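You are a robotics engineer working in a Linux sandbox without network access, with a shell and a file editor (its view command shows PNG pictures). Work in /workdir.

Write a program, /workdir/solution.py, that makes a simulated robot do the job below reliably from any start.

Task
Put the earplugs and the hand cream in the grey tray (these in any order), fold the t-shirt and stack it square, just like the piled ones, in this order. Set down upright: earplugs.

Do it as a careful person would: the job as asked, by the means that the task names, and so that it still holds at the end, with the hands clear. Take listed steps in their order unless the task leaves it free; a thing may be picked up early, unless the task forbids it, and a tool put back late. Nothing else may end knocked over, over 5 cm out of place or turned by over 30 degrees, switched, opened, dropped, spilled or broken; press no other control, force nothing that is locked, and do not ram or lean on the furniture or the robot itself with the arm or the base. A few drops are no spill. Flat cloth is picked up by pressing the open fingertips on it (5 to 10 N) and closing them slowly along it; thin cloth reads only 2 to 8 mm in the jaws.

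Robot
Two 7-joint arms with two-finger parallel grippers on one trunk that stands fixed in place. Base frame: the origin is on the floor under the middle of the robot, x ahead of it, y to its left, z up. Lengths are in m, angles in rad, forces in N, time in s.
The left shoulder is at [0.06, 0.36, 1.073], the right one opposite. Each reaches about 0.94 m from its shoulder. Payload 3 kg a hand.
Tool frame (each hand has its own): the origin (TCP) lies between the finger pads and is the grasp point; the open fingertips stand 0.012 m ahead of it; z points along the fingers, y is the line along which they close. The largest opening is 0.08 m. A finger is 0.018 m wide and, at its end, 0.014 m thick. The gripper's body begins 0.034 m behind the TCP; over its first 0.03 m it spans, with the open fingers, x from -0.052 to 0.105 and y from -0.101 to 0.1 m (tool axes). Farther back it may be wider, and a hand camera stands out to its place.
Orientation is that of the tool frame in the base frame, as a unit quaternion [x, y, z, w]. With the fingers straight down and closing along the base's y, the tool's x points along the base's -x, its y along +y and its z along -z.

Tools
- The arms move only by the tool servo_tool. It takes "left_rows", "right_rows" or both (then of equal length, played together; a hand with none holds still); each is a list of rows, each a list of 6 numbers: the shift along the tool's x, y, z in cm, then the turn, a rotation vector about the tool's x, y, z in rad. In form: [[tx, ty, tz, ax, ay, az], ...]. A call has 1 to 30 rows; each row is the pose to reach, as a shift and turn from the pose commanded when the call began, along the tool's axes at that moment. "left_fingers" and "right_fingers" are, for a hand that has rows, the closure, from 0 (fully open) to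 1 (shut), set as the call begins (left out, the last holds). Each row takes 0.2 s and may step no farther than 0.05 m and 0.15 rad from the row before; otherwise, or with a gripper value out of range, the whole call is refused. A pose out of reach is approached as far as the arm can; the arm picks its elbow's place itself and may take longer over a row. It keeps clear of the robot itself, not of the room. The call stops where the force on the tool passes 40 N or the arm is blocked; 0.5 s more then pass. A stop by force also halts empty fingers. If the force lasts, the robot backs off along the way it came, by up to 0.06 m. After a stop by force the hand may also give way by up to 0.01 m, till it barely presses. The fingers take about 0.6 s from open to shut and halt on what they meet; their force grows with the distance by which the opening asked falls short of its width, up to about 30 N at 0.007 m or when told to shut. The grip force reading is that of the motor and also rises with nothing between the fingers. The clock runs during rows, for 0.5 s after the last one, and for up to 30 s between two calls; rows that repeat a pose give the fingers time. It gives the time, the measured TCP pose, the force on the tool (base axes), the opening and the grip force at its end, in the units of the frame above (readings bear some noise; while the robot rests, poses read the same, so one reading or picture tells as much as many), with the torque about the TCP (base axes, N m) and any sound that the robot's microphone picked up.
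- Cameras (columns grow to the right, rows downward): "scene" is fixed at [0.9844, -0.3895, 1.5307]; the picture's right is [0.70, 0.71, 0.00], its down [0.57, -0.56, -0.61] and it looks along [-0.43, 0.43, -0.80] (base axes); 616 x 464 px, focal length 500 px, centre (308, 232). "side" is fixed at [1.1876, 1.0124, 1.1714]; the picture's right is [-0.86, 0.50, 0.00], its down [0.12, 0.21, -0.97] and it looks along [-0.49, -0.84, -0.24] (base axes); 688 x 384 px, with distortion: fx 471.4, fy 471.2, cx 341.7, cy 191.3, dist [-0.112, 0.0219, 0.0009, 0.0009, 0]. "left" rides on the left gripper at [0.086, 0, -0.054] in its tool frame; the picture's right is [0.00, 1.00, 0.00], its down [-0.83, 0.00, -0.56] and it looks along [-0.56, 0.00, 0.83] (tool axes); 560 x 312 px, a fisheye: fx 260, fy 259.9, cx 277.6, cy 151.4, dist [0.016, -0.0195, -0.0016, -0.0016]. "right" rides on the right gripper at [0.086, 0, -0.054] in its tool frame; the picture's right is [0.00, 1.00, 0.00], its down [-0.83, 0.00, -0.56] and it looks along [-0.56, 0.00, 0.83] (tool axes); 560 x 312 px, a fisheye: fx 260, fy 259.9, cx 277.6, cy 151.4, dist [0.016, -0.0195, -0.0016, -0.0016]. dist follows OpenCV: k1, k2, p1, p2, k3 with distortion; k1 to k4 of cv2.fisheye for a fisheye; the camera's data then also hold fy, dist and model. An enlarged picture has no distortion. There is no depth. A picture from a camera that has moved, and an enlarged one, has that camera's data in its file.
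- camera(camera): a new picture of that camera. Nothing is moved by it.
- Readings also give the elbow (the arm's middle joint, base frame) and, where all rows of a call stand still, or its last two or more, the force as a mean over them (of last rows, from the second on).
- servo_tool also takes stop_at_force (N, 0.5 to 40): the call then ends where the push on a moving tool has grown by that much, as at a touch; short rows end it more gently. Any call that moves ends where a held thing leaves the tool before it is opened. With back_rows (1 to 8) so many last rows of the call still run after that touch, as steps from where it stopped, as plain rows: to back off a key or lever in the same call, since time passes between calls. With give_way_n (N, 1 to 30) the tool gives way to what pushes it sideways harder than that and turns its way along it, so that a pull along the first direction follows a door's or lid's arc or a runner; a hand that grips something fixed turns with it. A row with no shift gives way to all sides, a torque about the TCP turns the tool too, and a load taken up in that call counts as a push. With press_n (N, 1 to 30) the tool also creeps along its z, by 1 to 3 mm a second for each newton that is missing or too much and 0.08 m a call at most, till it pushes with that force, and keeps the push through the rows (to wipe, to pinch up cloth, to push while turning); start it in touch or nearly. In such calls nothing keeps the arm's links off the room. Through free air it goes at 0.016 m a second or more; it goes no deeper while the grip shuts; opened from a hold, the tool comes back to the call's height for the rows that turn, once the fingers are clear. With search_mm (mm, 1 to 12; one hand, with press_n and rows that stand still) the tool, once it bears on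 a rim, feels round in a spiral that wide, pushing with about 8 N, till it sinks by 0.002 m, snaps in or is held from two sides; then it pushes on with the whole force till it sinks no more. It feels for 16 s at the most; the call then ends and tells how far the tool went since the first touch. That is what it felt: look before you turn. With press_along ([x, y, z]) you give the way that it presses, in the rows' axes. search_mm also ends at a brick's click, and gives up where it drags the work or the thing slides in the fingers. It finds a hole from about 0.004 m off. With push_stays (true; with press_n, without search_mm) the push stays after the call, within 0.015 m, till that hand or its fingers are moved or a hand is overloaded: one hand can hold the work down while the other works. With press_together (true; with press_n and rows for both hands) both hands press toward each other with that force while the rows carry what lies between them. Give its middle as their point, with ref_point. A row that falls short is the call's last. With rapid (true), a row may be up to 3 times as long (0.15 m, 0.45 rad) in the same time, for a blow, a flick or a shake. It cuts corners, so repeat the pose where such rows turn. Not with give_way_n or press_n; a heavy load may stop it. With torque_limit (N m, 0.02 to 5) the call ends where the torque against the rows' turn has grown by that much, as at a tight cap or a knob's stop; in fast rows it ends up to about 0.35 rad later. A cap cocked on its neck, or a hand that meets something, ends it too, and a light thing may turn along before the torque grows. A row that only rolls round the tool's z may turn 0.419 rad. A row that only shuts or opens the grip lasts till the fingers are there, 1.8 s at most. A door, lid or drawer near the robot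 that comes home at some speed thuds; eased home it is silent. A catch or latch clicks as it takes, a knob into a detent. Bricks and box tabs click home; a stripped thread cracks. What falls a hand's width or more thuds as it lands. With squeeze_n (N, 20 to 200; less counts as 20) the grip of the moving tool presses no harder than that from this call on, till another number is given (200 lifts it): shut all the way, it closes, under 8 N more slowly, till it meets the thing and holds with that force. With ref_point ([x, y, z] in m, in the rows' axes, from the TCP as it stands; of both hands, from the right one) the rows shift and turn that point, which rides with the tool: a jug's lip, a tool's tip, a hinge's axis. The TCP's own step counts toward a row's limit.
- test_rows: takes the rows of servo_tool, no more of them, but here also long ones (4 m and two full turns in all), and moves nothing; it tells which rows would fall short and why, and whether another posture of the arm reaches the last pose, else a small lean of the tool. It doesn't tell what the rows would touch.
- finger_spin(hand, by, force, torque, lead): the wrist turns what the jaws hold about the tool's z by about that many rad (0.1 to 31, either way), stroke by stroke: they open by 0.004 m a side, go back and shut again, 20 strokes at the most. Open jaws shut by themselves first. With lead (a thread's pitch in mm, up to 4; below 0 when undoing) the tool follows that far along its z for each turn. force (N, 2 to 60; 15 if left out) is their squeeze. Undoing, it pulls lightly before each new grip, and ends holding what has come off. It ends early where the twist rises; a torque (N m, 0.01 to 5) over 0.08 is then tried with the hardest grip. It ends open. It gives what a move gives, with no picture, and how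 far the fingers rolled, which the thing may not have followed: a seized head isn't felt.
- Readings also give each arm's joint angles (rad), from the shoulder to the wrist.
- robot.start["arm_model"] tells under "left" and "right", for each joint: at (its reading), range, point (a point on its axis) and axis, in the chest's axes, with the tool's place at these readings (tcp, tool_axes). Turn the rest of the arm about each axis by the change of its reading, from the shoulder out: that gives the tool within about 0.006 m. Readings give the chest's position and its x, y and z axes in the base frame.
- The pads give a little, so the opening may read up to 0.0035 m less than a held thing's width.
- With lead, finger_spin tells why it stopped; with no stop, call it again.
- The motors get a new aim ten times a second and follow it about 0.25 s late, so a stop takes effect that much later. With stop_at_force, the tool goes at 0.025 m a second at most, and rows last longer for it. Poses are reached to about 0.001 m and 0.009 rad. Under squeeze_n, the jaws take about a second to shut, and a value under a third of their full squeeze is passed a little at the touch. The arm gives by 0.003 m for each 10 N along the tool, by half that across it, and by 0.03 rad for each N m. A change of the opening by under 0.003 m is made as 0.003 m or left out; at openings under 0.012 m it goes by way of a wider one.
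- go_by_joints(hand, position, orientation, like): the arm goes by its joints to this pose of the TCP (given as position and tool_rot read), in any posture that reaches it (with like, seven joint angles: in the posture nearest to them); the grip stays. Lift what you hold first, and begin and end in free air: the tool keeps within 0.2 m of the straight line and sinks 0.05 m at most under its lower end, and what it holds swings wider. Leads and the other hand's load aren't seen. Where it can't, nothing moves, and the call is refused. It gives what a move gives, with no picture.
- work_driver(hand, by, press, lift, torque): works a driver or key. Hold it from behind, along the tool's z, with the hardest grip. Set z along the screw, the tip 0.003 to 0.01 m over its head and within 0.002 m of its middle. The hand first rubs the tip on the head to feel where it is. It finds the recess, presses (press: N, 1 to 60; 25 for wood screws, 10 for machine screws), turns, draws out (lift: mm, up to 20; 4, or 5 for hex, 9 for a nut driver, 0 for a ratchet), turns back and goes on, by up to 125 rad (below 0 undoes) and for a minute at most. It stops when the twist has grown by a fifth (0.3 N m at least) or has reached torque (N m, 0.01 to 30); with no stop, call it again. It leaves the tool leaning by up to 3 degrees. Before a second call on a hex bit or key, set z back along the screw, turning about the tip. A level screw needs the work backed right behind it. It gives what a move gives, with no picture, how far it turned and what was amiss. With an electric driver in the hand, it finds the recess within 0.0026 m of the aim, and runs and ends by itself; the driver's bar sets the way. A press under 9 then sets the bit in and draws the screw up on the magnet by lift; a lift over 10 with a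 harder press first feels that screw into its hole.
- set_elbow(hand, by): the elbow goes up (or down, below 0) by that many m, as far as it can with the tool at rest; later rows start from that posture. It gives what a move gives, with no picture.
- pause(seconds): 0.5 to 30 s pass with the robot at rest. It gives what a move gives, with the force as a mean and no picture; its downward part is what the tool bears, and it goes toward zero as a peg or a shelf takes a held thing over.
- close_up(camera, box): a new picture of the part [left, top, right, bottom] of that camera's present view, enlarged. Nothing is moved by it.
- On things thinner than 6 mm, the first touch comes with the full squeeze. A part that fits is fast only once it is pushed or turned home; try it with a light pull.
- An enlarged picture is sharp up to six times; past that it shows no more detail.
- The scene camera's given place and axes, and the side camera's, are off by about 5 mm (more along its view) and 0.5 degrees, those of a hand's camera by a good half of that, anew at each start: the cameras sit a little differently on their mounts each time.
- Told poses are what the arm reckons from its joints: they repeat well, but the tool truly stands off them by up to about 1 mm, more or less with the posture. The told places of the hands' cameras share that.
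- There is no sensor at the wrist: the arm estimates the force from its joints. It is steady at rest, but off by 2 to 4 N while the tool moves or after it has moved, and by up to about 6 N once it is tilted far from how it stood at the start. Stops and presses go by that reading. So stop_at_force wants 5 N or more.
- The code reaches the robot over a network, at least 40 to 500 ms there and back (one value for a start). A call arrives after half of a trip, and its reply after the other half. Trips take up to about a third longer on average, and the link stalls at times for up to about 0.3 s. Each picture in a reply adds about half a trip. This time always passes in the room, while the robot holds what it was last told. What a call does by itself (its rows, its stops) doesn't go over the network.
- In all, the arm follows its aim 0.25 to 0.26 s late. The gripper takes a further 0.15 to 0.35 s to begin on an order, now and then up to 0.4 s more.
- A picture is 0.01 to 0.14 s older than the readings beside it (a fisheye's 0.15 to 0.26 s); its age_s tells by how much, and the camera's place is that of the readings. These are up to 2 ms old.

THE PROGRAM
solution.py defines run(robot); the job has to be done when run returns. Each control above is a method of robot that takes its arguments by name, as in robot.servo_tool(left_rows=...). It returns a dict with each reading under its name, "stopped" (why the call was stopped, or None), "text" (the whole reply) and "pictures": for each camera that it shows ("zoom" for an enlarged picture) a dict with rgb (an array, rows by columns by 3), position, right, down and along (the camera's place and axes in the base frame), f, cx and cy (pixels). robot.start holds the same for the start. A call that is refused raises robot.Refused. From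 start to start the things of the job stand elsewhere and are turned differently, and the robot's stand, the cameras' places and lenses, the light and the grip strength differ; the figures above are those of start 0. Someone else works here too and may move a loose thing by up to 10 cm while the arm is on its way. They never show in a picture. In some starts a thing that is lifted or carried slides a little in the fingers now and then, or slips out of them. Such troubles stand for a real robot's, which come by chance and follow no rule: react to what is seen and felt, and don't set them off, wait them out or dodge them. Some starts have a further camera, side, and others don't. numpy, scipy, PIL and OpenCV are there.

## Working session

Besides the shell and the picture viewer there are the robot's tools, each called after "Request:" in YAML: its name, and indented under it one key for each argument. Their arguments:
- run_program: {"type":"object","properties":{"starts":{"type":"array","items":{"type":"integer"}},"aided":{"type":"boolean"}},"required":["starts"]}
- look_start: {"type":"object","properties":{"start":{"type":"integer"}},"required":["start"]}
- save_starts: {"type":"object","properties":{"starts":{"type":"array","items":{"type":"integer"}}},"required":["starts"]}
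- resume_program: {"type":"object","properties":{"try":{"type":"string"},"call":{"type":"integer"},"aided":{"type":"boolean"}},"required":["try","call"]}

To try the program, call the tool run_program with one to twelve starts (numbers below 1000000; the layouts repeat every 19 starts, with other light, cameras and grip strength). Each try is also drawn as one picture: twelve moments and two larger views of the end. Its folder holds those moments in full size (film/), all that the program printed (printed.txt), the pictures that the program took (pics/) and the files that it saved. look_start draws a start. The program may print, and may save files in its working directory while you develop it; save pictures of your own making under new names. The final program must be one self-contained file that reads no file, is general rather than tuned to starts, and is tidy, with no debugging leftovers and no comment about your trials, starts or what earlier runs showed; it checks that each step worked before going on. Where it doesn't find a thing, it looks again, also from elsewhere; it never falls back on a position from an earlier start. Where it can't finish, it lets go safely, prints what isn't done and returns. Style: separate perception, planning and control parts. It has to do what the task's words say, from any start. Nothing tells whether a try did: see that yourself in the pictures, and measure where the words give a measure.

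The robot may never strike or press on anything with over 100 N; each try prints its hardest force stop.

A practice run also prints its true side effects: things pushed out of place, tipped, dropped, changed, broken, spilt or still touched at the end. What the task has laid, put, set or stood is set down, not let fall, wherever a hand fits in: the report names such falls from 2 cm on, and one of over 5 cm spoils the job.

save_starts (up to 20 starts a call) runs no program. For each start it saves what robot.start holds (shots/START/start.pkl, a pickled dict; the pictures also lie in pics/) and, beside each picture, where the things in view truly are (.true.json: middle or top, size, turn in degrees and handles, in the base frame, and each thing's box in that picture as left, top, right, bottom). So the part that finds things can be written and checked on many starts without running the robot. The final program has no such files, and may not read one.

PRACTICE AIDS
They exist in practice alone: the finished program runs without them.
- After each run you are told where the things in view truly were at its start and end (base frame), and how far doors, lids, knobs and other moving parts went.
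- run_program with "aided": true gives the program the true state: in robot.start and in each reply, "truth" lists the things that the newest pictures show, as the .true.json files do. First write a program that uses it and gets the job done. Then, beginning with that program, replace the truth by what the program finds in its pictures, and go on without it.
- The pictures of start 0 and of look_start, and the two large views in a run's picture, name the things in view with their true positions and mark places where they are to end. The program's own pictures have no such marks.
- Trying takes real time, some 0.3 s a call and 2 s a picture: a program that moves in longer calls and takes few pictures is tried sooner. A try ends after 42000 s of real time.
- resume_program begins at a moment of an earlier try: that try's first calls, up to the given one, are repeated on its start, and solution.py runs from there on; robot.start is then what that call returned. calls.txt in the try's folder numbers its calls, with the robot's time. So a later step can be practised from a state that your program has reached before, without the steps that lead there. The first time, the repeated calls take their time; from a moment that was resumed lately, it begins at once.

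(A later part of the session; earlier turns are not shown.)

```bash
cd /workdir && cat build.sh && wc -l src/*.py && cat src/a_base.py
```

```text
#!/bin/bash
# build.sh [dev-file]
cd /workdir
if [ -z "$1" ]; then
  cat src/[a-e]_*.py | python3 -c "
import sys,re
s=sys.stdin.read()
s=s.replace('def note(*values):\n    print(*values)\n\n\n','')
print(re.sub(r'(?m)^ +note\(.*\n','',s),end='')" > solution.py
else cat src/[a-e]_*.py dev/wrap.py dev/$1.py > solution.py; fi
python3 -m py_compile solution.py && wc -l solution.py
   92 src/a_base.py
  421 src/b_see.py
  213 src/c_plan.py
  127 src/d_ctl.py
  515 src/e_job.py
 1368 total
"""Put two jars into a tray, then fold a t-shirt and stack it on a pile of folded ones.

The shirt is spread by its cuffs, turned over by its hem, folded in half by its shoulders and
folded in thirds as it is laid on the pile. That takes both hands and a clear table, so the tray
is slid aside and the pile is slid within reach of both arms; both are put back afterwards.

Lengths are in metres, in the base frame; angles on the table are in degrees from x towards y.
"""
from collections import namedtuple
from contextlib import contextmanager, suppress

import cv2
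import numpy as np
from scipy.optimize import least_squares
from scipy.spatial.transform import Rotation

HANDS = ("left", "right")
SHOULDER = {"left": np.array([0.06, 0.36, 1.073]), "right": np.array([0.06, -0.36, 1.073])}
FINGERTIP = 0.012
FULL_OPENING = 0.08

Pose = namedtuple("Pose", "point axes")
Place = namedtuple("Place", "centre angle")
Bench = namedtuple("Bench", "z front left")
Jar = namedtuple("Jar", "name colour bands radius height grip slot turn tilt plain")
Lie = namedtuple("Lie", "centre angle tip")
Box = namedtuple("Box", "place length width")
Outline = namedtuple("Outline", "map find_ends reaches tolerance notch")
Corner = namedtuple("Corner", "point turn inward index")
Swing = namedtuple("Swing", "rows pace poses")

# bands: heights between which the side is coloured; grip: height of the grasp;
# slot: preferred place along the tray; turn: the hand's yaw against the tray when setting down;
# tilt: how far to raise it from its side for it to stand; plain: coloured all over, with both ends alike.
JARS = (Jar("hand cream", "green", ((0.002, 0.030),), 0.026, 0.030,
            grip=0.022, slot=-0.015, turn=-90, tilt=52, plain=True),
        Jar("earplugs", "orange", ((0.005, 0.017), (0.026, 0.034), (0.039, 0.047)), 0.0225, 0.047,
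            grip=0.037, slot=0.046, turn=0, tilt=66, plain=False))
TRAY_LENGTH, TRAY_WIDTH, TRAY_HEIGHT, TRAY_WALL = 0.167, 0.096, 0.025, 0.004
ROUGH_BENCH_HEIGHT = 0.74
ROUGH_PILE_HEIGHT = 0.035


class Trouble(Exception):
    """A step did not work."""


# ------------------------------------------------------------------------------------ geometry

def unit(angle):
    angle = np.radians(angle)
    return np.stack([np.cos(angle), np.sin(angle)], -1)


def heading(vector):
    vector = np.asarray(vector)
    return np.degrees(np.arctan2(vector[..., 1], vector[..., 0]))


def wrap(angle, period=360):
    return (angle + period / 2) % period - period / 2


def cross(a, b):
    return a[..., 0] * b[..., 1] - a[..., 1] * b[..., 0]


def distance(a, b):
    return np.linalg.norm(np.subtract(a, b), axis=-1)


def lifted(xy, z):
    xy = np.asarray(xy, float)
    return np.concatenate([xy, np.full(xy.shape[:-1] + (1,), z)], -1)


def spot(place, along, across):
    """The point that lies so far along and to the left of a place."""
    along, across = np.asarray(along)[..., None], np.asarray(across)[..., None]
    return place.centre + along * unit(place.angle) + across * unit(place.angle + 90)


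def local(place, points):
    """The inverse of spot: distances along and to the left."""
    offset = np.asarray(points) - place.centre
    return offset @ unit(place.angle), offset @ unit(place.angle + 90)


def rectangle(place, length, width):
    return spot(place, np.array([1, -1, -1, 1]) * length / 2, np.array([1, 1, -1, -1]) * width / 2)
```

```bash
cd /workdir && cat src/e_job.py
```

```text
# ------------------------------------------------------------------------------------- the job

HOLDS_CLOTH, HOLDS_TWO_LAYERS, HOLDS_FOUR_LAYERS = 0.0015, 0.003, 0.0058
CUFF_HALF_SPAN, SHOULDER_HALF_SPAN = 0.338, 0.18
LOWER_HALF, HEM_MARGIN = 0.31, 0.035
FOLDING_Y = 0.045
GATHERED_BY_REPEAT = 0.013


class Job:
    """The steps of the job; each looks before it acts and checks what came of it."""

    def __init__(self, robot):
        self.robot, self.arms = robot, Arms(robot)
        self.bench = Bench(ROUGH_BENCH_HEIGHT, None, None)
        self.mount_shift = {hand: np.zeros(3) for hand in HANDS}
        self.pile = self.pile_home = self.tray = self.tray_home = None
        self.pile_height = ROUGH_PILE_HEIGHT

    def let_go(self):
        """Put down what the hands hold and take them clear."""
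        arms, z = self.arms, self.bench.z
        hanging = {hand: arms.pose(hand) for hand in HANDS
                   if HOLDS_CLOTH <= arms.opening(hand) < 0.012 and arms.pose(hand).point[2] > z + 0.15}
        with suppress(Trouble):
            arms.stay(HANDS, openings={hand: 0.04 for hand in HANDS if arms.opening(hand) < HOLDS_CLOTH})
            if 0.02 < arms.opening("left") < 0.06 and arms.reading["left_grip_force"] > 5:
                arms.lower("left", z + 0.022)
            elif hanging:
                middle = np.mean([held.point for held in hanging.values()], 0)
                y = np.clip(middle[1], -0.05, 0.1)
                arms.move(*({hand: shifted(held, (self.bench.front + ahead, y, z + height) - middle)
                             for hand, held in hanging.items()} for ahead, height in ((0.15, 0.6), (0.25, 0.4), (0.2, 0.13))))
        with suppress(Trouble):
            arms.stay(HANDS, openings={hand: arms.opening(hand) + 0.025 for hand in HANDS})
            arms.move({hand: raised(arms.pose(hand), max(0, z + 0.16 - arms.pose(hand).point[2])) for hand in HANDS})

    @contextmanager
    def attempt(self, name):
        """Let go after a failure, so that the caller can look again and repeat the step."""
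        try:
            yield
        except Trouble as trouble:
            print(f"An attempt to {name} failed: {trouble}.")
            self.let_go()

    def insist(self, name, step):
        for _ in range(2):
            with self.attempt(name):
                return step()
        raise Trouble(f"it was not possible to {name}")

    # Looking

    def picture(self, hand):
        data = self.robot.camera(camera=hand)["pictures"][hand]
        return Picture(data, self.arms.opening(hand), self.bench.z, self.mount_shift[hand])

    def look_from(self, height, **spots):
        """Take the named hands, open, above these spots and get a picture from each."""
        self.arms.move({hand: reaching(hand, np.asarray(xy), self.bench.z + height, 0) for hand, xy in spots.items()},
                       openings={hand: FULL_OPENING for hand in spots})
        for hand in spots:
            self.arms.unwind(hand)
        return [self.picture(hand) for hand in spots]

    def search(self, name, hand, around, find, height=0.42):
        """Look for a thing from above a spot and, if it does not show, from elsewhere."""
        for *shift, scale in ((0, 0, 1), (0.05, -0.1, 1), (-0.03, 0.1, 1), (-0.04, 0, 0.6), (-0.04, -0.15, 0.6), (0.06, 0, 0.6)):
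            found = find(*self.look_from(max(0.2, height * scale), **{hand: np.add(around, shift)}))
            if found:
                return found
        raise Trouble(f"the {name} was not found")

    def see_pile(self, expected):
        around = np.clip(expected.centre[0] - 0.14, 0.5, 0.64), max(expected.centre[1], -0.68)
        self.pile = self.search("pile", "right", around, lambda picture: follow_pile(
            picture, self.bench, self.pile._replace(place=expected), self.pile_height))
        return self.pile.place

    def see_shirt(self, name, y, find):
        """Look for a feature of the shirt with both hands and, if it does not show, from elsewhere."""
        for x, apart, height in ((0.56, 0.17, 0.36), (0.62, 0.2, 0.42), (0.53, 0.15, 0.3)):
            pictures = self.look_from(height, left=(x, y + apart), right=(x, y - apart))
            outlines = cloth_outlines(pictures, self.bench, 0.004, pile=self.pile)
            found = outlines and find(outlines[0], pictures)
            if found:
                return found, outlines[0]
        raise Trouble(f"the shirt's {name} was not found")

    def survey(self):
        """Calibrate the hand cameras and measure the table and the pile."""
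        for x, height in ((0.6, 0.40), (0.56, 0.43), (0.62, 0.36)):
            pictures = self.look_from(height, left=(x, 0.25), right=(x, -0.55))
            shifts = [find_mount_shift(picture, self.arms.pose(hand)) for hand, picture in zip(HANDS, pictures)]
            if all(shift is not None for shift in shifts):
                break
        self.mount_shift.update({hand: shift for hand, shift in zip(HANDS, shifts) if shift is not None})
        self.bench = self.search("table", "left", (0.53, 0.25), lambda picture: find_bench([picture], self.bench.z))
        bare = find_bare_spot([self.picture("left")], self.bench)
        self.arms.move({"left": pose(bare, self.bench.z + 0.1)}, openings={"left": 0.02})
        self.arms.move({"left": pose(bare, self.bench.z + 0.025)}, stop_at_force=8)
        self.arms.move({"left": raised(self.arms.pose("left"), -0.03)}, step=0.0015, stop_at_force=6)
        self.arms.touch_down(["left"], 9)
        self.bench = self.bench._replace(z=self.arms.pose("left").point[2] - FINGERTIP)
        self.arms.rise(["left"], 0.12)
        self.pile = self.search("pile", "right", (0.62, -0.58), lambda picture: find_pile(picture, self.bench), 0.46)
        self.pile_home = self.pile.place

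    # Jars and tray

    def see_jars(self):
        """Look for the tray and the jars. Tells how the jars lie and where there is cloth."""
        jars, trays, cloth = dict.fromkeys(JARS), [], []

        def find(picture):
            jars.update({jar: find_jar(picture, self.bench, jar) for jar in JARS if not jars[jar]})
            trays.extend(filter(None, [find_tray(picture, self.bench)]))
            cloth.extend(cloth_outlines([picture], self.bench, 0.01))
            return trays and all(jars.values())

        y = max(self.bench.left - 0.33, self.tray.centre[1] - 0.05 if self.tray else 0)
        self.search("tray or a jar", "left", (0.62, y), find, 0.36)
        self.tray = trays[0]
        for jar in self.waiting(jars):
            if jar.plain:  # Only a look from right above tells whether it lies flat or on its rim.
                self.arms.move({"left": reaching("left", jars[jar].centre - [0, 0.025], self.bench.z + 0.25, -90)})
                jars[jar] = find_jar(self.picture("left"), self.bench, jar) or jars[jar]
        return jars, cloth

    def waiting(self, jars):
        """The jars that do not yet stand in the tray."""
        return [jar for jar, lie in jars.items() if lie.tip or not in_tray(jar, lie.centre, self.tray)]

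    def fill_tray(self):
        """Handle one jar at a time, looking anew each time, until both stand in the tray."""
        for _ in range(12):
            jars, cloth = self.see_jars()
            if not self.waiting(jars):
                return
            jar = self.waiting(jars)[0]
            with self.attempt(f"move the {jar.name}"):
                if jars[jar].tip:
                    self.stand_up(jar, jars[jar])
                else:
                    self.put_in_tray(jar, jars, cloth)
        raise Trouble("the jars did not get into the tray")

    def pick(self, jar, lie, grasp, by_ends=False):
        """Take a jar, checking on the way that it is still there. Tells where it was taken."""
        arms = self.arms
        width, opening = (jar.height, jar.height + 0.02) if by_ends else (2 * jar.radius, FULL_OPENING)
        for gap, leeway in ((0.12, 0.025), (0.055, 0.012)):
            arms.move({"left": raised(grasp, gap)}, openings={"left": opening})
            seen = find_jar(self.picture("left"), self.bench, jar, lie)
            if not seen or distance(seen.centre, lie.centre) > leeway:
                raise Trouble("it is no longer where it was")
            grasp, lie = shifted(grasp, np.append(seen.centre - lie.centre, 0)), seen
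        arms.move({"left": raised(grasp, 0.035)})
        if not arms.lower("left", grasp.point[2]):
            raise Trouble("the fingers met something")
        arms.set_fingers(["left"], 0, squeeze_n=25)
        if abs(arms.opening("left") - width) > 0.009:
            raise Trouble("the grasp missed")
        return grasp

    def put_in_tray(self, jar, jars, cloth):
        """Carry a standing jar over the tray's wall and set it down; if that fails, take it back."""
        arms, other = self.arms, next(other for other in JARS if other != jar)
        slot = plan_slot(jar, self.tray, other, jars[other].centre)
        walls = evenly(np.repeat(rectangle(self.tray, TRAY_LENGTH, TRAY_WIDTH), 5, 0))
        obstacles = np.vstack([jars[other].centre + other.radius * unit(np.arange(0, 360, 30)), walls, *cloth])
        plan = plan_jar_move(jars[jar].centre, slot, self.bench.z + jar.grip, obstacles)
        if plan is None:
            raise Trouble("it is out of reach")
        grasp, goal = self.pick(jar, jars[jar], plan[0]), plan[1]
        for start, end in ((grasp, goal), (goal, grasp)):
            arms.move(*plan_carry(start, end, other, jars[other].centre), step=0.025)
            if arms.lower("left", end.point[2], slack=0.016):
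                break
        arms.release(["left"], arms.opening("left") + 0.012, (0, 0, 0.1))

    def stand_up(self, jar, lie):
        """Take a fallen jar one step toward standing: to a bare corner, or through a quarter turn there."""
        arms, z = self.arms, self.bench.z + jar.radius
        corner = np.array([self.bench.front + 0.1, self.bench.left - 0.1])
        if lie.tip == 180:
            grasp = self.pick(jar, lie, reaching("left", lie.centre, self.bench.z + jar.grip, -90))
            goal = pose(corner, z + 0.014, 180, 60, 0)
        elif distance(lie.centre, corner) > 0.06 or abs(lie.angle) > 25:
            yaw = wrap(lie.angle + 135, 180) - 45
            grasp = self.pick(jar, lie, reaching("left", lie.centre, z + 0.016, yaw), by_ends=True)
            goal = pose(corner, z + 0.012, yaw - lie.angle)
        else:
            grasp = self.pick(jar, lie, pose(spot(lie, jar.height / 2 - 0.013, 0), z, lie.angle + 180))
            height = unit(jar.tilt) @ (jar.radius, jar.height - 0.013) - 0.005
            goal = pose(corner, self.bench.z + height, 180, jar.tilt, 0)
        lift = 0.042 if distance(lie.centre, corner) > 0.06 else 0.025
        arms.move({"left": raised(grasp, lift)}, {"left": raised(goal, lift)}, step=0.03)
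        arms.lower("left", goal.point[2])
        arms.release(["left"], arms.opening("left") + 0.02, -0.06 * goal.axes[:, 2])
        arms.rise(["left"], 0.1)

    def slide_tray(self, goal):
        """Slide the tray by one of its walls, so slowly that the jars in it stay as they stand."""
        arms = self.arms
        for _ in range(6):
            jars, _ = self.see_jars()
            if distance(self.tray.centre, goal.centre) < 0.02 and abs(self.tray.angle - goal.angle) < 10:
                return
            point = plan_tray_hold(self.tray, jars)
            hold, target = (pose(spot(tray, *point), self.bench.z + 0.021, tray.angle) for tray in (self.tray, goal))
            with self.attempt("slide the tray"):
                arms.move({"left": raised(hold, 0.1)}, {"left": raised(hold, 0.04)}, openings={"left": 0.028})
                if arms.lower("left", hold.point[2]):
                    arms.set_fingers(["left"], 0, squeeze_n=20)
                    arms.move({"left": raised(target, arms.pose("left").point[2] - target.point[2])}, step=0.002)
                    self.tray = goal
                arms.release(["left"], 0.025, (0, 0, 0.1))
        raise Trouble("the tray could not be slid")

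    def clear_tray_away(self):
        self.tray_home = self.tray
        self.slide_tray(Place(np.array([np.clip(self.tray.centre[0], 0.66, 0.76), min(self.bench.left - 0.06, 0.47)]), 0))
        self.fill_tray()

    def return_tray(self):
        self.slide_tray(self.tray_home)
        self.fill_tray()

    # Pile

    def fetch_pile(self, left_limit):
        """Slide the pile to where both hands reach it, keeping it to the right of a limit."""
        goal = Place(np.array([self.bench.front + 0.095, -0.43]), -68)
        place = self.see_pile(self.pile.place)
        for _ in range(6):
            turn = wrap(goal.angle - place.angle)
            if distance(place.centre, goal.centre) < 0.015 and abs(turn) < 7:
                return
            aim = goal._replace(angle=place.angle + turn * (abs(turn) > 5))
            with self.attempt("slide the pile"):
                way = plan_drag(self.pile, aim, self.bench, left_limit)
                z = self.bench.z + self.pile_height + FINGERTIP
                self.pile_height += self.arms.drag(*({"right": pose(finger.centre, z, finger.angle)} for finger in way))
                place = aim
            place = self.see_pile(place)
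        raise Trouble("the pile could not be slid")

    def return_pile(self):
        """Push the pile home by its rim, since pressing on it would shift the shirt that it carries."""
        home, bare = self.pile_home, self.pile
        if misplacement(self.see_pile(bare.place), bare.place) < 0.05:
            self.pile = bare
        for _ in range(5):
            miss = misplacement(self.pile.place, home)
            fingers, end = min((plan_push(self.pile, home, way) for way in (0, -90)), key=lambda plan: misplacement(plan[1], home))
            note("push", self.pile.place, fingers[0], fingers[-1], end, "home", home)
            if miss < 0.02 or misplacement(end, home) > miss - 0.008:
                break
            with self.attempt("push the pile"):
                self.arms.push("right", fingers, self.bench.z)
            self.see_pile(end)
        if misplacement(self.pile.place, home) > 0.045:
            raise Trouble("the pile could not be put back")

    # Shirt

    def check_hold(self, hands=HANDS, least=HOLDS_CLOTH):
        for hand in hands:
            if self.arms.opening(hand) < least:
                raise Trouble(f"the {hand} hand does not hold the cloth")

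    def pinch(self, targets, deeper, least=HOLDS_CLOTH, opening=0.04, wider=0, **options):
        """Pinch the cloth. A hand with too few layers tries again, deeper or wider; tells how often."""
        if any(target.point[0] < self.bench.front + 0.01 for target in targets.values()):
            raise Trouble("the cloth hangs over the table's edge")
        for repeats, enough in enumerate((least, least, least, 0.7 * least, HOLDS_CLOTH)):
            self.arms.pinch(targets, opening, **options)
            targets = {hand: shifted(target, np.append(deeper[hand], 0))
                       for hand, target in targets.items() if self.arms.opening(hand) < max(enough, HOLDS_CLOTH)}
            if not targets:
                return repeats
            opening = min(opening + wider, 0.07)
            self.arms.release(list(targets), opening, (0, 0, 0.04))
        raise Trouble("the cloth could not be pinched")

    def lane(self):
        """The middle of the free stretch of table between the pile and the tray."""
        pile_edge = rectangle(*self.pile)[:, 1].max()
        return np.clip((pile_edge + self.tray.centre[1] - TRAY_WIDTH / 2) / 2, -0.01, 0.03)

    def see_cuffs(self):
        def find_roughly(picture):
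            outlines = cloth_outlines([picture], self.bench, 0.006, pile=self.pile)
            return outlines and find_cuffs(outlines[0])

        def find_closely(picture):
            outlines = cloth_outlines([picture], self.bench, 0.006, Grid.around(middle, 0.2, 0.001), self.pile)
            return outlines and find_cuffs(outlines[0])

        rough = self.search("shirt's cuffs", "right", (0.56, self.pile.place.centre[1] + 0.42), find_roughly, 0.3)
        middle = (rough[0].point + rough[1].point) / 2
        return self.search("shirt's cuffs", "right", middle - [0.04, 0], find_closely, 0.2)

    def spread(self):
        """Lift the shirt by its cuffs and lay it down with its hem toward the robot."""
        arms, z, front, y = self.arms, self.bench.z, self.bench.front, self.lane()
        left, right = self.see_cuffs()
        way = min(left, right, key=lambda corner: corner.point[0]).inward
        at_left, at_right = spot(Place(left.point, way), 0.039, 0.014), spot(Place(right.point, way), 0.012, 0.012)
        arms.move({"left": pose(at_left + [-0.07, 0.33], z + 0.21, way - 47, 12)}, openings={"left": 0.04})
        self.pinch({"right": pose(at_right, z, way - 27)}, {"right": 0.01 * unit(way + 45)}, thickness=0.008)
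        arms.move({"right": pose(at_right + [0.008, -0.052], z + 0.11, way - 27, 30, 80)})
        self.pinch({"left": pose(at_left, z, way - 47, 12)}, {"left": 0.01 * unit(way)})
        wide = CUFF_HALF_SPAN
        arms.move({"left": pose((0.62, at_left[1] + 0.13), z + 0.26, -35, 30), "right": pose((0.66, at_right[1] - 0.07), z + 0.26, 10, 30)},
                  {"left": pose((0.62, y + 0.18), z + 0.51, -25, 45), "right": pose((0.62, y - wide), z + 0.51, 0, 45)},
                  {"left": pose((0.56, y + wide), z + 0.66, -15, 55), "right": pose((0.56, y - wide), z + 0.66, -5, 55)})
        self.check_hold()
        path = ((3, front - 0.05, 0.59, wide, 45), (5, front - 0.05, 0.36, wide, 30), (8, 0.84, 0.24, wide, 30),
                (3, 0.89, 0.33, wide, 40), (6, 0.87, 0.07, 0.30, 22))
        arms.move(*(Swing(rows, "even", abreast(straight_ahead(y), x, z + height, half_span, tilt, (None, None)))
                    for rows, x, height, half_span, tilt in path))
        self.check_hold()
        arms.release(HANDS, 0.06)

    def take_edge(self, place, points, force=7):
        """Pinch both layers at two points of an edge that faces the robot. Tells how far apart to hold them, halved."""
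        self.pinch({hand: pose(point, self.bench.z, place.angle + yaw) for hand, point, yaw in zip(HANDS, points, (-90, 90))},
                   dict.fromkeys(HANDS, 0.002 * unit(place.angle)), HOLDS_TWO_LAYERS, wider=0.004, force=force, lift=0.02)
        return distance(*(self.arms.pose(hand).point for hand in HANDS)) / 2 + 0.003

    def swing(self, line, half_span, *path):
        """Carry the cloth between both hands through (rows, pace, distance along the line, height, tilt)."""
        self.arms.move(*(Swing(rows, pace, abreast(line, along, self.bench.z + height, half_span, tilt))
                         for rows, pace, along, height, tilt in path))
        self.check_hold()

    def turn_over(self):
        """Lift the shirt by its hem and lay it down, other side up, with its collar toward the robot."""
        line, clear = straight_ahead(self.lane()), self.bench.front - 0.06
        (hem, length), _ = self.see_shirt("hem", self.lane(), lambda outline, _: find_hem(outline))
        note("hem edge", hem, length)
        half_span = self.take_edge(hem, spot(hem, 0.03, np.array([1, -1]) * (length / 2 - 0.015)))
        self.swing(line, half_span, (7, "start", 0.62, 0.36, 10), (7, "stop", 0.58, 0.72, 40))
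        self.swing(line, half_span, (3, "soft", clear, 0.68, 35), (6, "soft", clear, 0.31, 10),
                   (10, "soft", 0.86, 0.45, 40), (2, "even", 0.86, 0.45, 40), (10, "soft", 0.86, 0.06, 15))
        self.arms.release(HANDS, 0.05)

    def fold_in_half(self):
        """Lift the shirt by its shoulders, lay its lower half down and the upper half back over it."""
        hem_goal = self.bench.front + 0.045
        collar, outline = self.see_shirt("collar", self.lane(), lambda outline, _: find_collar(outline))
        note("collar", collar)
        sides = np.array([1, -1]) * SHOULDER_HALF_SPAN
        inset = 0.034 + np.nanmedian([extent(outline, collar, side)[0] for side in sides])
        half_span = self.take_edge(collar, spot(collar, inset, sides), force=9)
        drag_height = 0.394 - 1.25 * (inset - 0.085)
        for leeway in (0.02, 0.02, 0.025, 0.03, 0.05):
            hem = self.lay_lower_half(half_span, drag_height)
            note("hem", hem.centre[0] if hem else 0.5, hem, "inset", inset, "height", drag_height)
            if hem and hem.centre[0] < hem_goal + leeway:
                fold = hem._replace(centre=hem.centre + [LOWER_HALF, 0])
                self.lay_shoulders(half_span, fold, inset)
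                return self.hang_out(fold)
            drag_height += max((hem_goal - hem.centre[0]) / 3, -0.02) if hem else 0.008
        raise Trouble("the hem could not be laid")

    def lay_lower_half(self, half_span, drag_height):
        """Draw the hanging shirt over the table's edge and begin to fold it back. Tells how the hem lies."""
        line, clear = straight_ahead(FOLDING_Y), self.bench.front - 0.06
        self.swing(line, half_span, (7, "start", 0.62, 0.36, 10), (7, "stop", 0.58, 0.70, 40))
        self.swing(line, half_span, (3, "soft", clear, 0.66, 35), (6, "soft", clear, 0.22, 10),
                   (8, "soft", 0.87, 0.20, 30), (5, "soft", 0.87, drag_height, 40))
        self.swing(line, half_span, (3, "start", 0.89, 0.31, 35), (2, "stop", 0.925, 0.27, 35), (7, "soft", 0.76, 0.17, 0))
        return find_laid_hem([self.picture(hand) for hand in HANDS], self.bench, FOLDING_Y)

    def lay_shoulders(self, half_span, fold, inset):
        """Bring the shoulders down briskly, so that the collar swings out ahead of them, and let go.

        The fold mirrors a slant of the lower half, so the hands turn by nearly twice that slant.
        """
        line, end = fold._replace(angle=1.6 * fold.angle), inset - LOWER_HALF - 0.012
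        self.swing(line, half_span, (2, "soft", end + 0.085, 0.16, 0))
        self.swing(line, half_span, (2, "even", end - 0.005, 0.10, 0), (1, "even", end, 0.03, 0), (2, "even", end, 0.024, 0))
        self.arms.release(HANDS, 0.04)

    def hang_out(self, fold):
        """Slide the halved shirt partly over the table's edge and back, so that its wrinkles fall out."""
        stops = [Place(np.array([self.bench.front + hem + LOWER_HALF, FOLDING_Y]), 0) for hem in (-0.125, HEM_MARGIN)]
        self.arms.drag(*({hand: fingertips_at(pose(spot(place, -0.07, across), self.bench.z, 0, 14), 0.001)
                          for hand, across in zip(HANDS, (0.15, -0.17))} for place in (fold, *stops)),
                       opening=0.04, step=0.0135)

    def see_half(self):
        """The halved shirt's middle line, from its print away from its collar, and its outline."""
        logo, outline = self.see_shirt("print", FOLDING_Y, lambda outline, pictures: find_print(
            pictures, outline, self.bench.z + 0.01))
        collar = find_collar(outline)
        in_line_with_print = collar and abs(local(logo, collar.centre)[1]) < 0.025
        middle = logo._replace(angle=heading(logo.centre - collar.centre)) if in_line_with_print else logo
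        note("half", collar, logo, middle.angle, [extent(outline, middle, across) for across in (0.135, -0.135)])
        if abs(middle.angle) > 12 or not abs(np.ptp(extent(outline, middle, self.pile.width / 2)) - self.pile.length) < 0.05:
            raise Trouble("the shirt does not lie folded in half")
        return middle, outline

    def take_crease(self, middle, outline):
        """Pinch the halved shirt at both ends of its left crease, one hand at a time as the arms come close.

        Tells the two points and how much more cloth each hand has gathered by repeating its pinch.
        """
        arms, z, crease = self.arms, self.bench.z, self.pile.width / 2
        hem = self.bench.front + HEM_MARGIN - spot(middle, 0, crease)[0]
        far = spot(middle, extent(outline, middle, crease)[1] - 0.025, crease + 0.002)
        nears = spot(middle, hem + np.array([0.048, 0.04, 0.032, 0.024]), crease + 0.002)
        lean = next((tilt for tilt in range(12, 40, 2)
                     if stretch("left", pose(far, z + 0.016, -180, tilt, 0)) < FULL_STRETCH), 40)
        arms.move(Swing(8, "start", {"left": pose((0.68, 0.25), z + 0.26, -100, 5, -20), "right": pose((0.55, -0.15), z + 0.3, 0, 5)}),
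                  Swing(7, "stop", {"left": pose(far, z + 0.1, -180, lean, 0), "right": pose(nears[0] - [0.03, 0.24], z + 0.14, 0, 20)}))
        left_repeats = self.pinch({"left": pose(far, z, -180, lean, 0)}, {"left": -0.005 * unit(middle.angle)},
                                  least=0.0036, opening=0.05, thickness=0.008, force=9)
        arms.move({"left": pose(far - [0.005, 0], z + 0.052, -180, 34, -62)})
        for near in nears:
            if arms.gets_to("right", pose(near - [0.02, 0.07], z + 0.08, 0, 20), pose(near, z + 0.075, 0, 20)):
                break
        right_repeats = self.pinch({"right": pose(near, z, 0, 20)}, {"right": (0, 0)},
                                   least=HOLDS_FOUR_LAYERS, opening=0.05, wider=0.01, thickness=0.008, force=9)
        return near, far, GATHERED_BY_REPEAT * np.array([left_repeats, right_repeats])

    def fold_onto_pile(self, middle, outline):
        """Lift the halved shirt along its left crease and lay it on the pile with both sides under."""
        arms, z, pile = self.arms, self.bench.z, self.pile
        near, far, gathered = self.take_crease(middle, outline)
        half_span = distance(near, far) / 2 + 0.003
        arms.move(Swing(5, "soft", {"left": pose(far - [0, 0.02], z + 0.12, -180, 34, -55),
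                                    "right": pose(near - [0.003, 0.02], z + 0.12, 0, 28, 25)}),
                  Swing(8, "start", in_line(np.array([0.70, 0.06]), 30, z + 0.36, half_span, 20)),
                  Swing(9, "stop", in_line(np.array([0.62, -0.12]), 85, z + 0.64, half_span, 35)))
        self.check_hold()
        alongs = 0.022 - pile.length / 2 + np.array([0, 2 * half_span])

        def over_pile(tilt, insets, heights):
            """Each hand so far in from the pile's right edge and so high above its top."""
            points = spot(pile.place, alongs, np.subtract(insets, pile.width / 2))
            return {hand: reaching(hand, point, z + self.pile_height + height, pile.place.angle + yaw, tilt, 0.70)
                    for hand, point, height, yaw in zip(HANDS, points, heights, (0, 180))}

        # The doubled lower end, in the left hand, needs more cloth for its creases than the shoulders do.
        above = over_pile(30, (0.02, 0.025), (0.56, 0.55) - gathered)
        arms.move(Swing(9, "soft", above), Swing(4, "even", above))
        arms.move(Swing(12, "soft", over_pile(20, (0.288, 0.283), (0.28, 0.254) - gathered)))
        arms.move(Swing(12, "soft", over_pile(0, (0.015, 0.038) + gathered, (0.04, 0.04))))
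        self.check_hold()
        arms.release(HANDS, 0.04, np.append(-0.02 * unit(pile.place.angle + 30), 0.08))
        self.pile_height += 0.022
        arms.move(Swing(9, "soft", {"left": pose((0.5, 0.2), z + 0.36), "right": pose((0.52, pile.place.centre[1]), z + 0.41)}),
                  openings={hand: FULL_OPENING for hand in HANDS})

    def pat_crease(self):
        """Press down the roll that has formed along the pile's left edge."""
        place, top = self.pile.place, self.bench.z + self.pile_height
        for along in (-0.11, 0.03):
            pressed = pose(spot(place, along, self.pile.width / 2 - 0.03), top + 0.004, place.angle + 90)
            self.arms.move(*({"right": raised(pressed, gap)} for gap in (0.09, 0.05)), openings={"right": 0.06})
            self.arms.move({"right": pressed}, stop_at_force=7)
            self.arms.rise(["right"], 0.09)

    def lies_square(self):
        """Whether the shirt keeps to the pile's edges and shows its print straight and in the middle."""
        place, length, width = self.pile

        def find(picture):
            outlines = cloth_outlines([picture], self.bench, self.pile_height, Grid.around(place.centre, 0.3, 0.002))
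            logo = outlines and find_print([picture], outlines[0], self.bench.z + self.pile_height + 0.01)
            return logo and (logo, outlines[0])

        around = np.clip(place.centre[0] - 0.1, 0.5, 0.66), max(place.centre[1], -0.68)
        logo, outline = self.search("stacked shirt", "right", around, find)
        along, across = local(place, outline)
        overhang = max(abs(along).max() - length / 2, abs(across).max() - width / 2)
        note("square", overhang, local(place, logo.centre), wrap(logo.angle - place.angle, 180))
        return overhang < 0.035 and abs(local(place, logo.centre)[1]) < 0.025 and abs(wrap(logo.angle - place.angle, 180)) < 10

    def stack_shirt(self):
        self.clear_tray_away()
        self.insist("spread the shirt", self.spread)
        self.insist("turn the shirt over", self.turn_over)
        self.insist("fold the shirt in half", self.fold_in_half)
        middle, outline = self.see_half()
        self.fetch_pile(outline[:, 1].min())
        self.fold_onto_pile(middle, outline)
        self.pat_crease()
        if not self.lies_square():
            print("Not done: the t-shirt is on the pile, but it does not lie square.")


def note(*values):
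    print(*values)


def run(robot):
    job = Job(robot)
    steps = [("find the table and the pile", job.survey),
             ("put the earplugs and the hand cream in the tray", job.fill_tray),
             ("fold the t-shirt and stack it", job.stack_shirt),
             ("put the tray back", job.return_tray),
             ("put the pile back", job.return_pile)]
    for index, (_, step) in enumerate(steps):
        try:
            step()
        except Trouble as trouble:
            job.let_go()
            print(f"Stopped, since {trouble}. Not done: " + "; ".join(name for name, _ in steps[index:]) + ".")
            return
```

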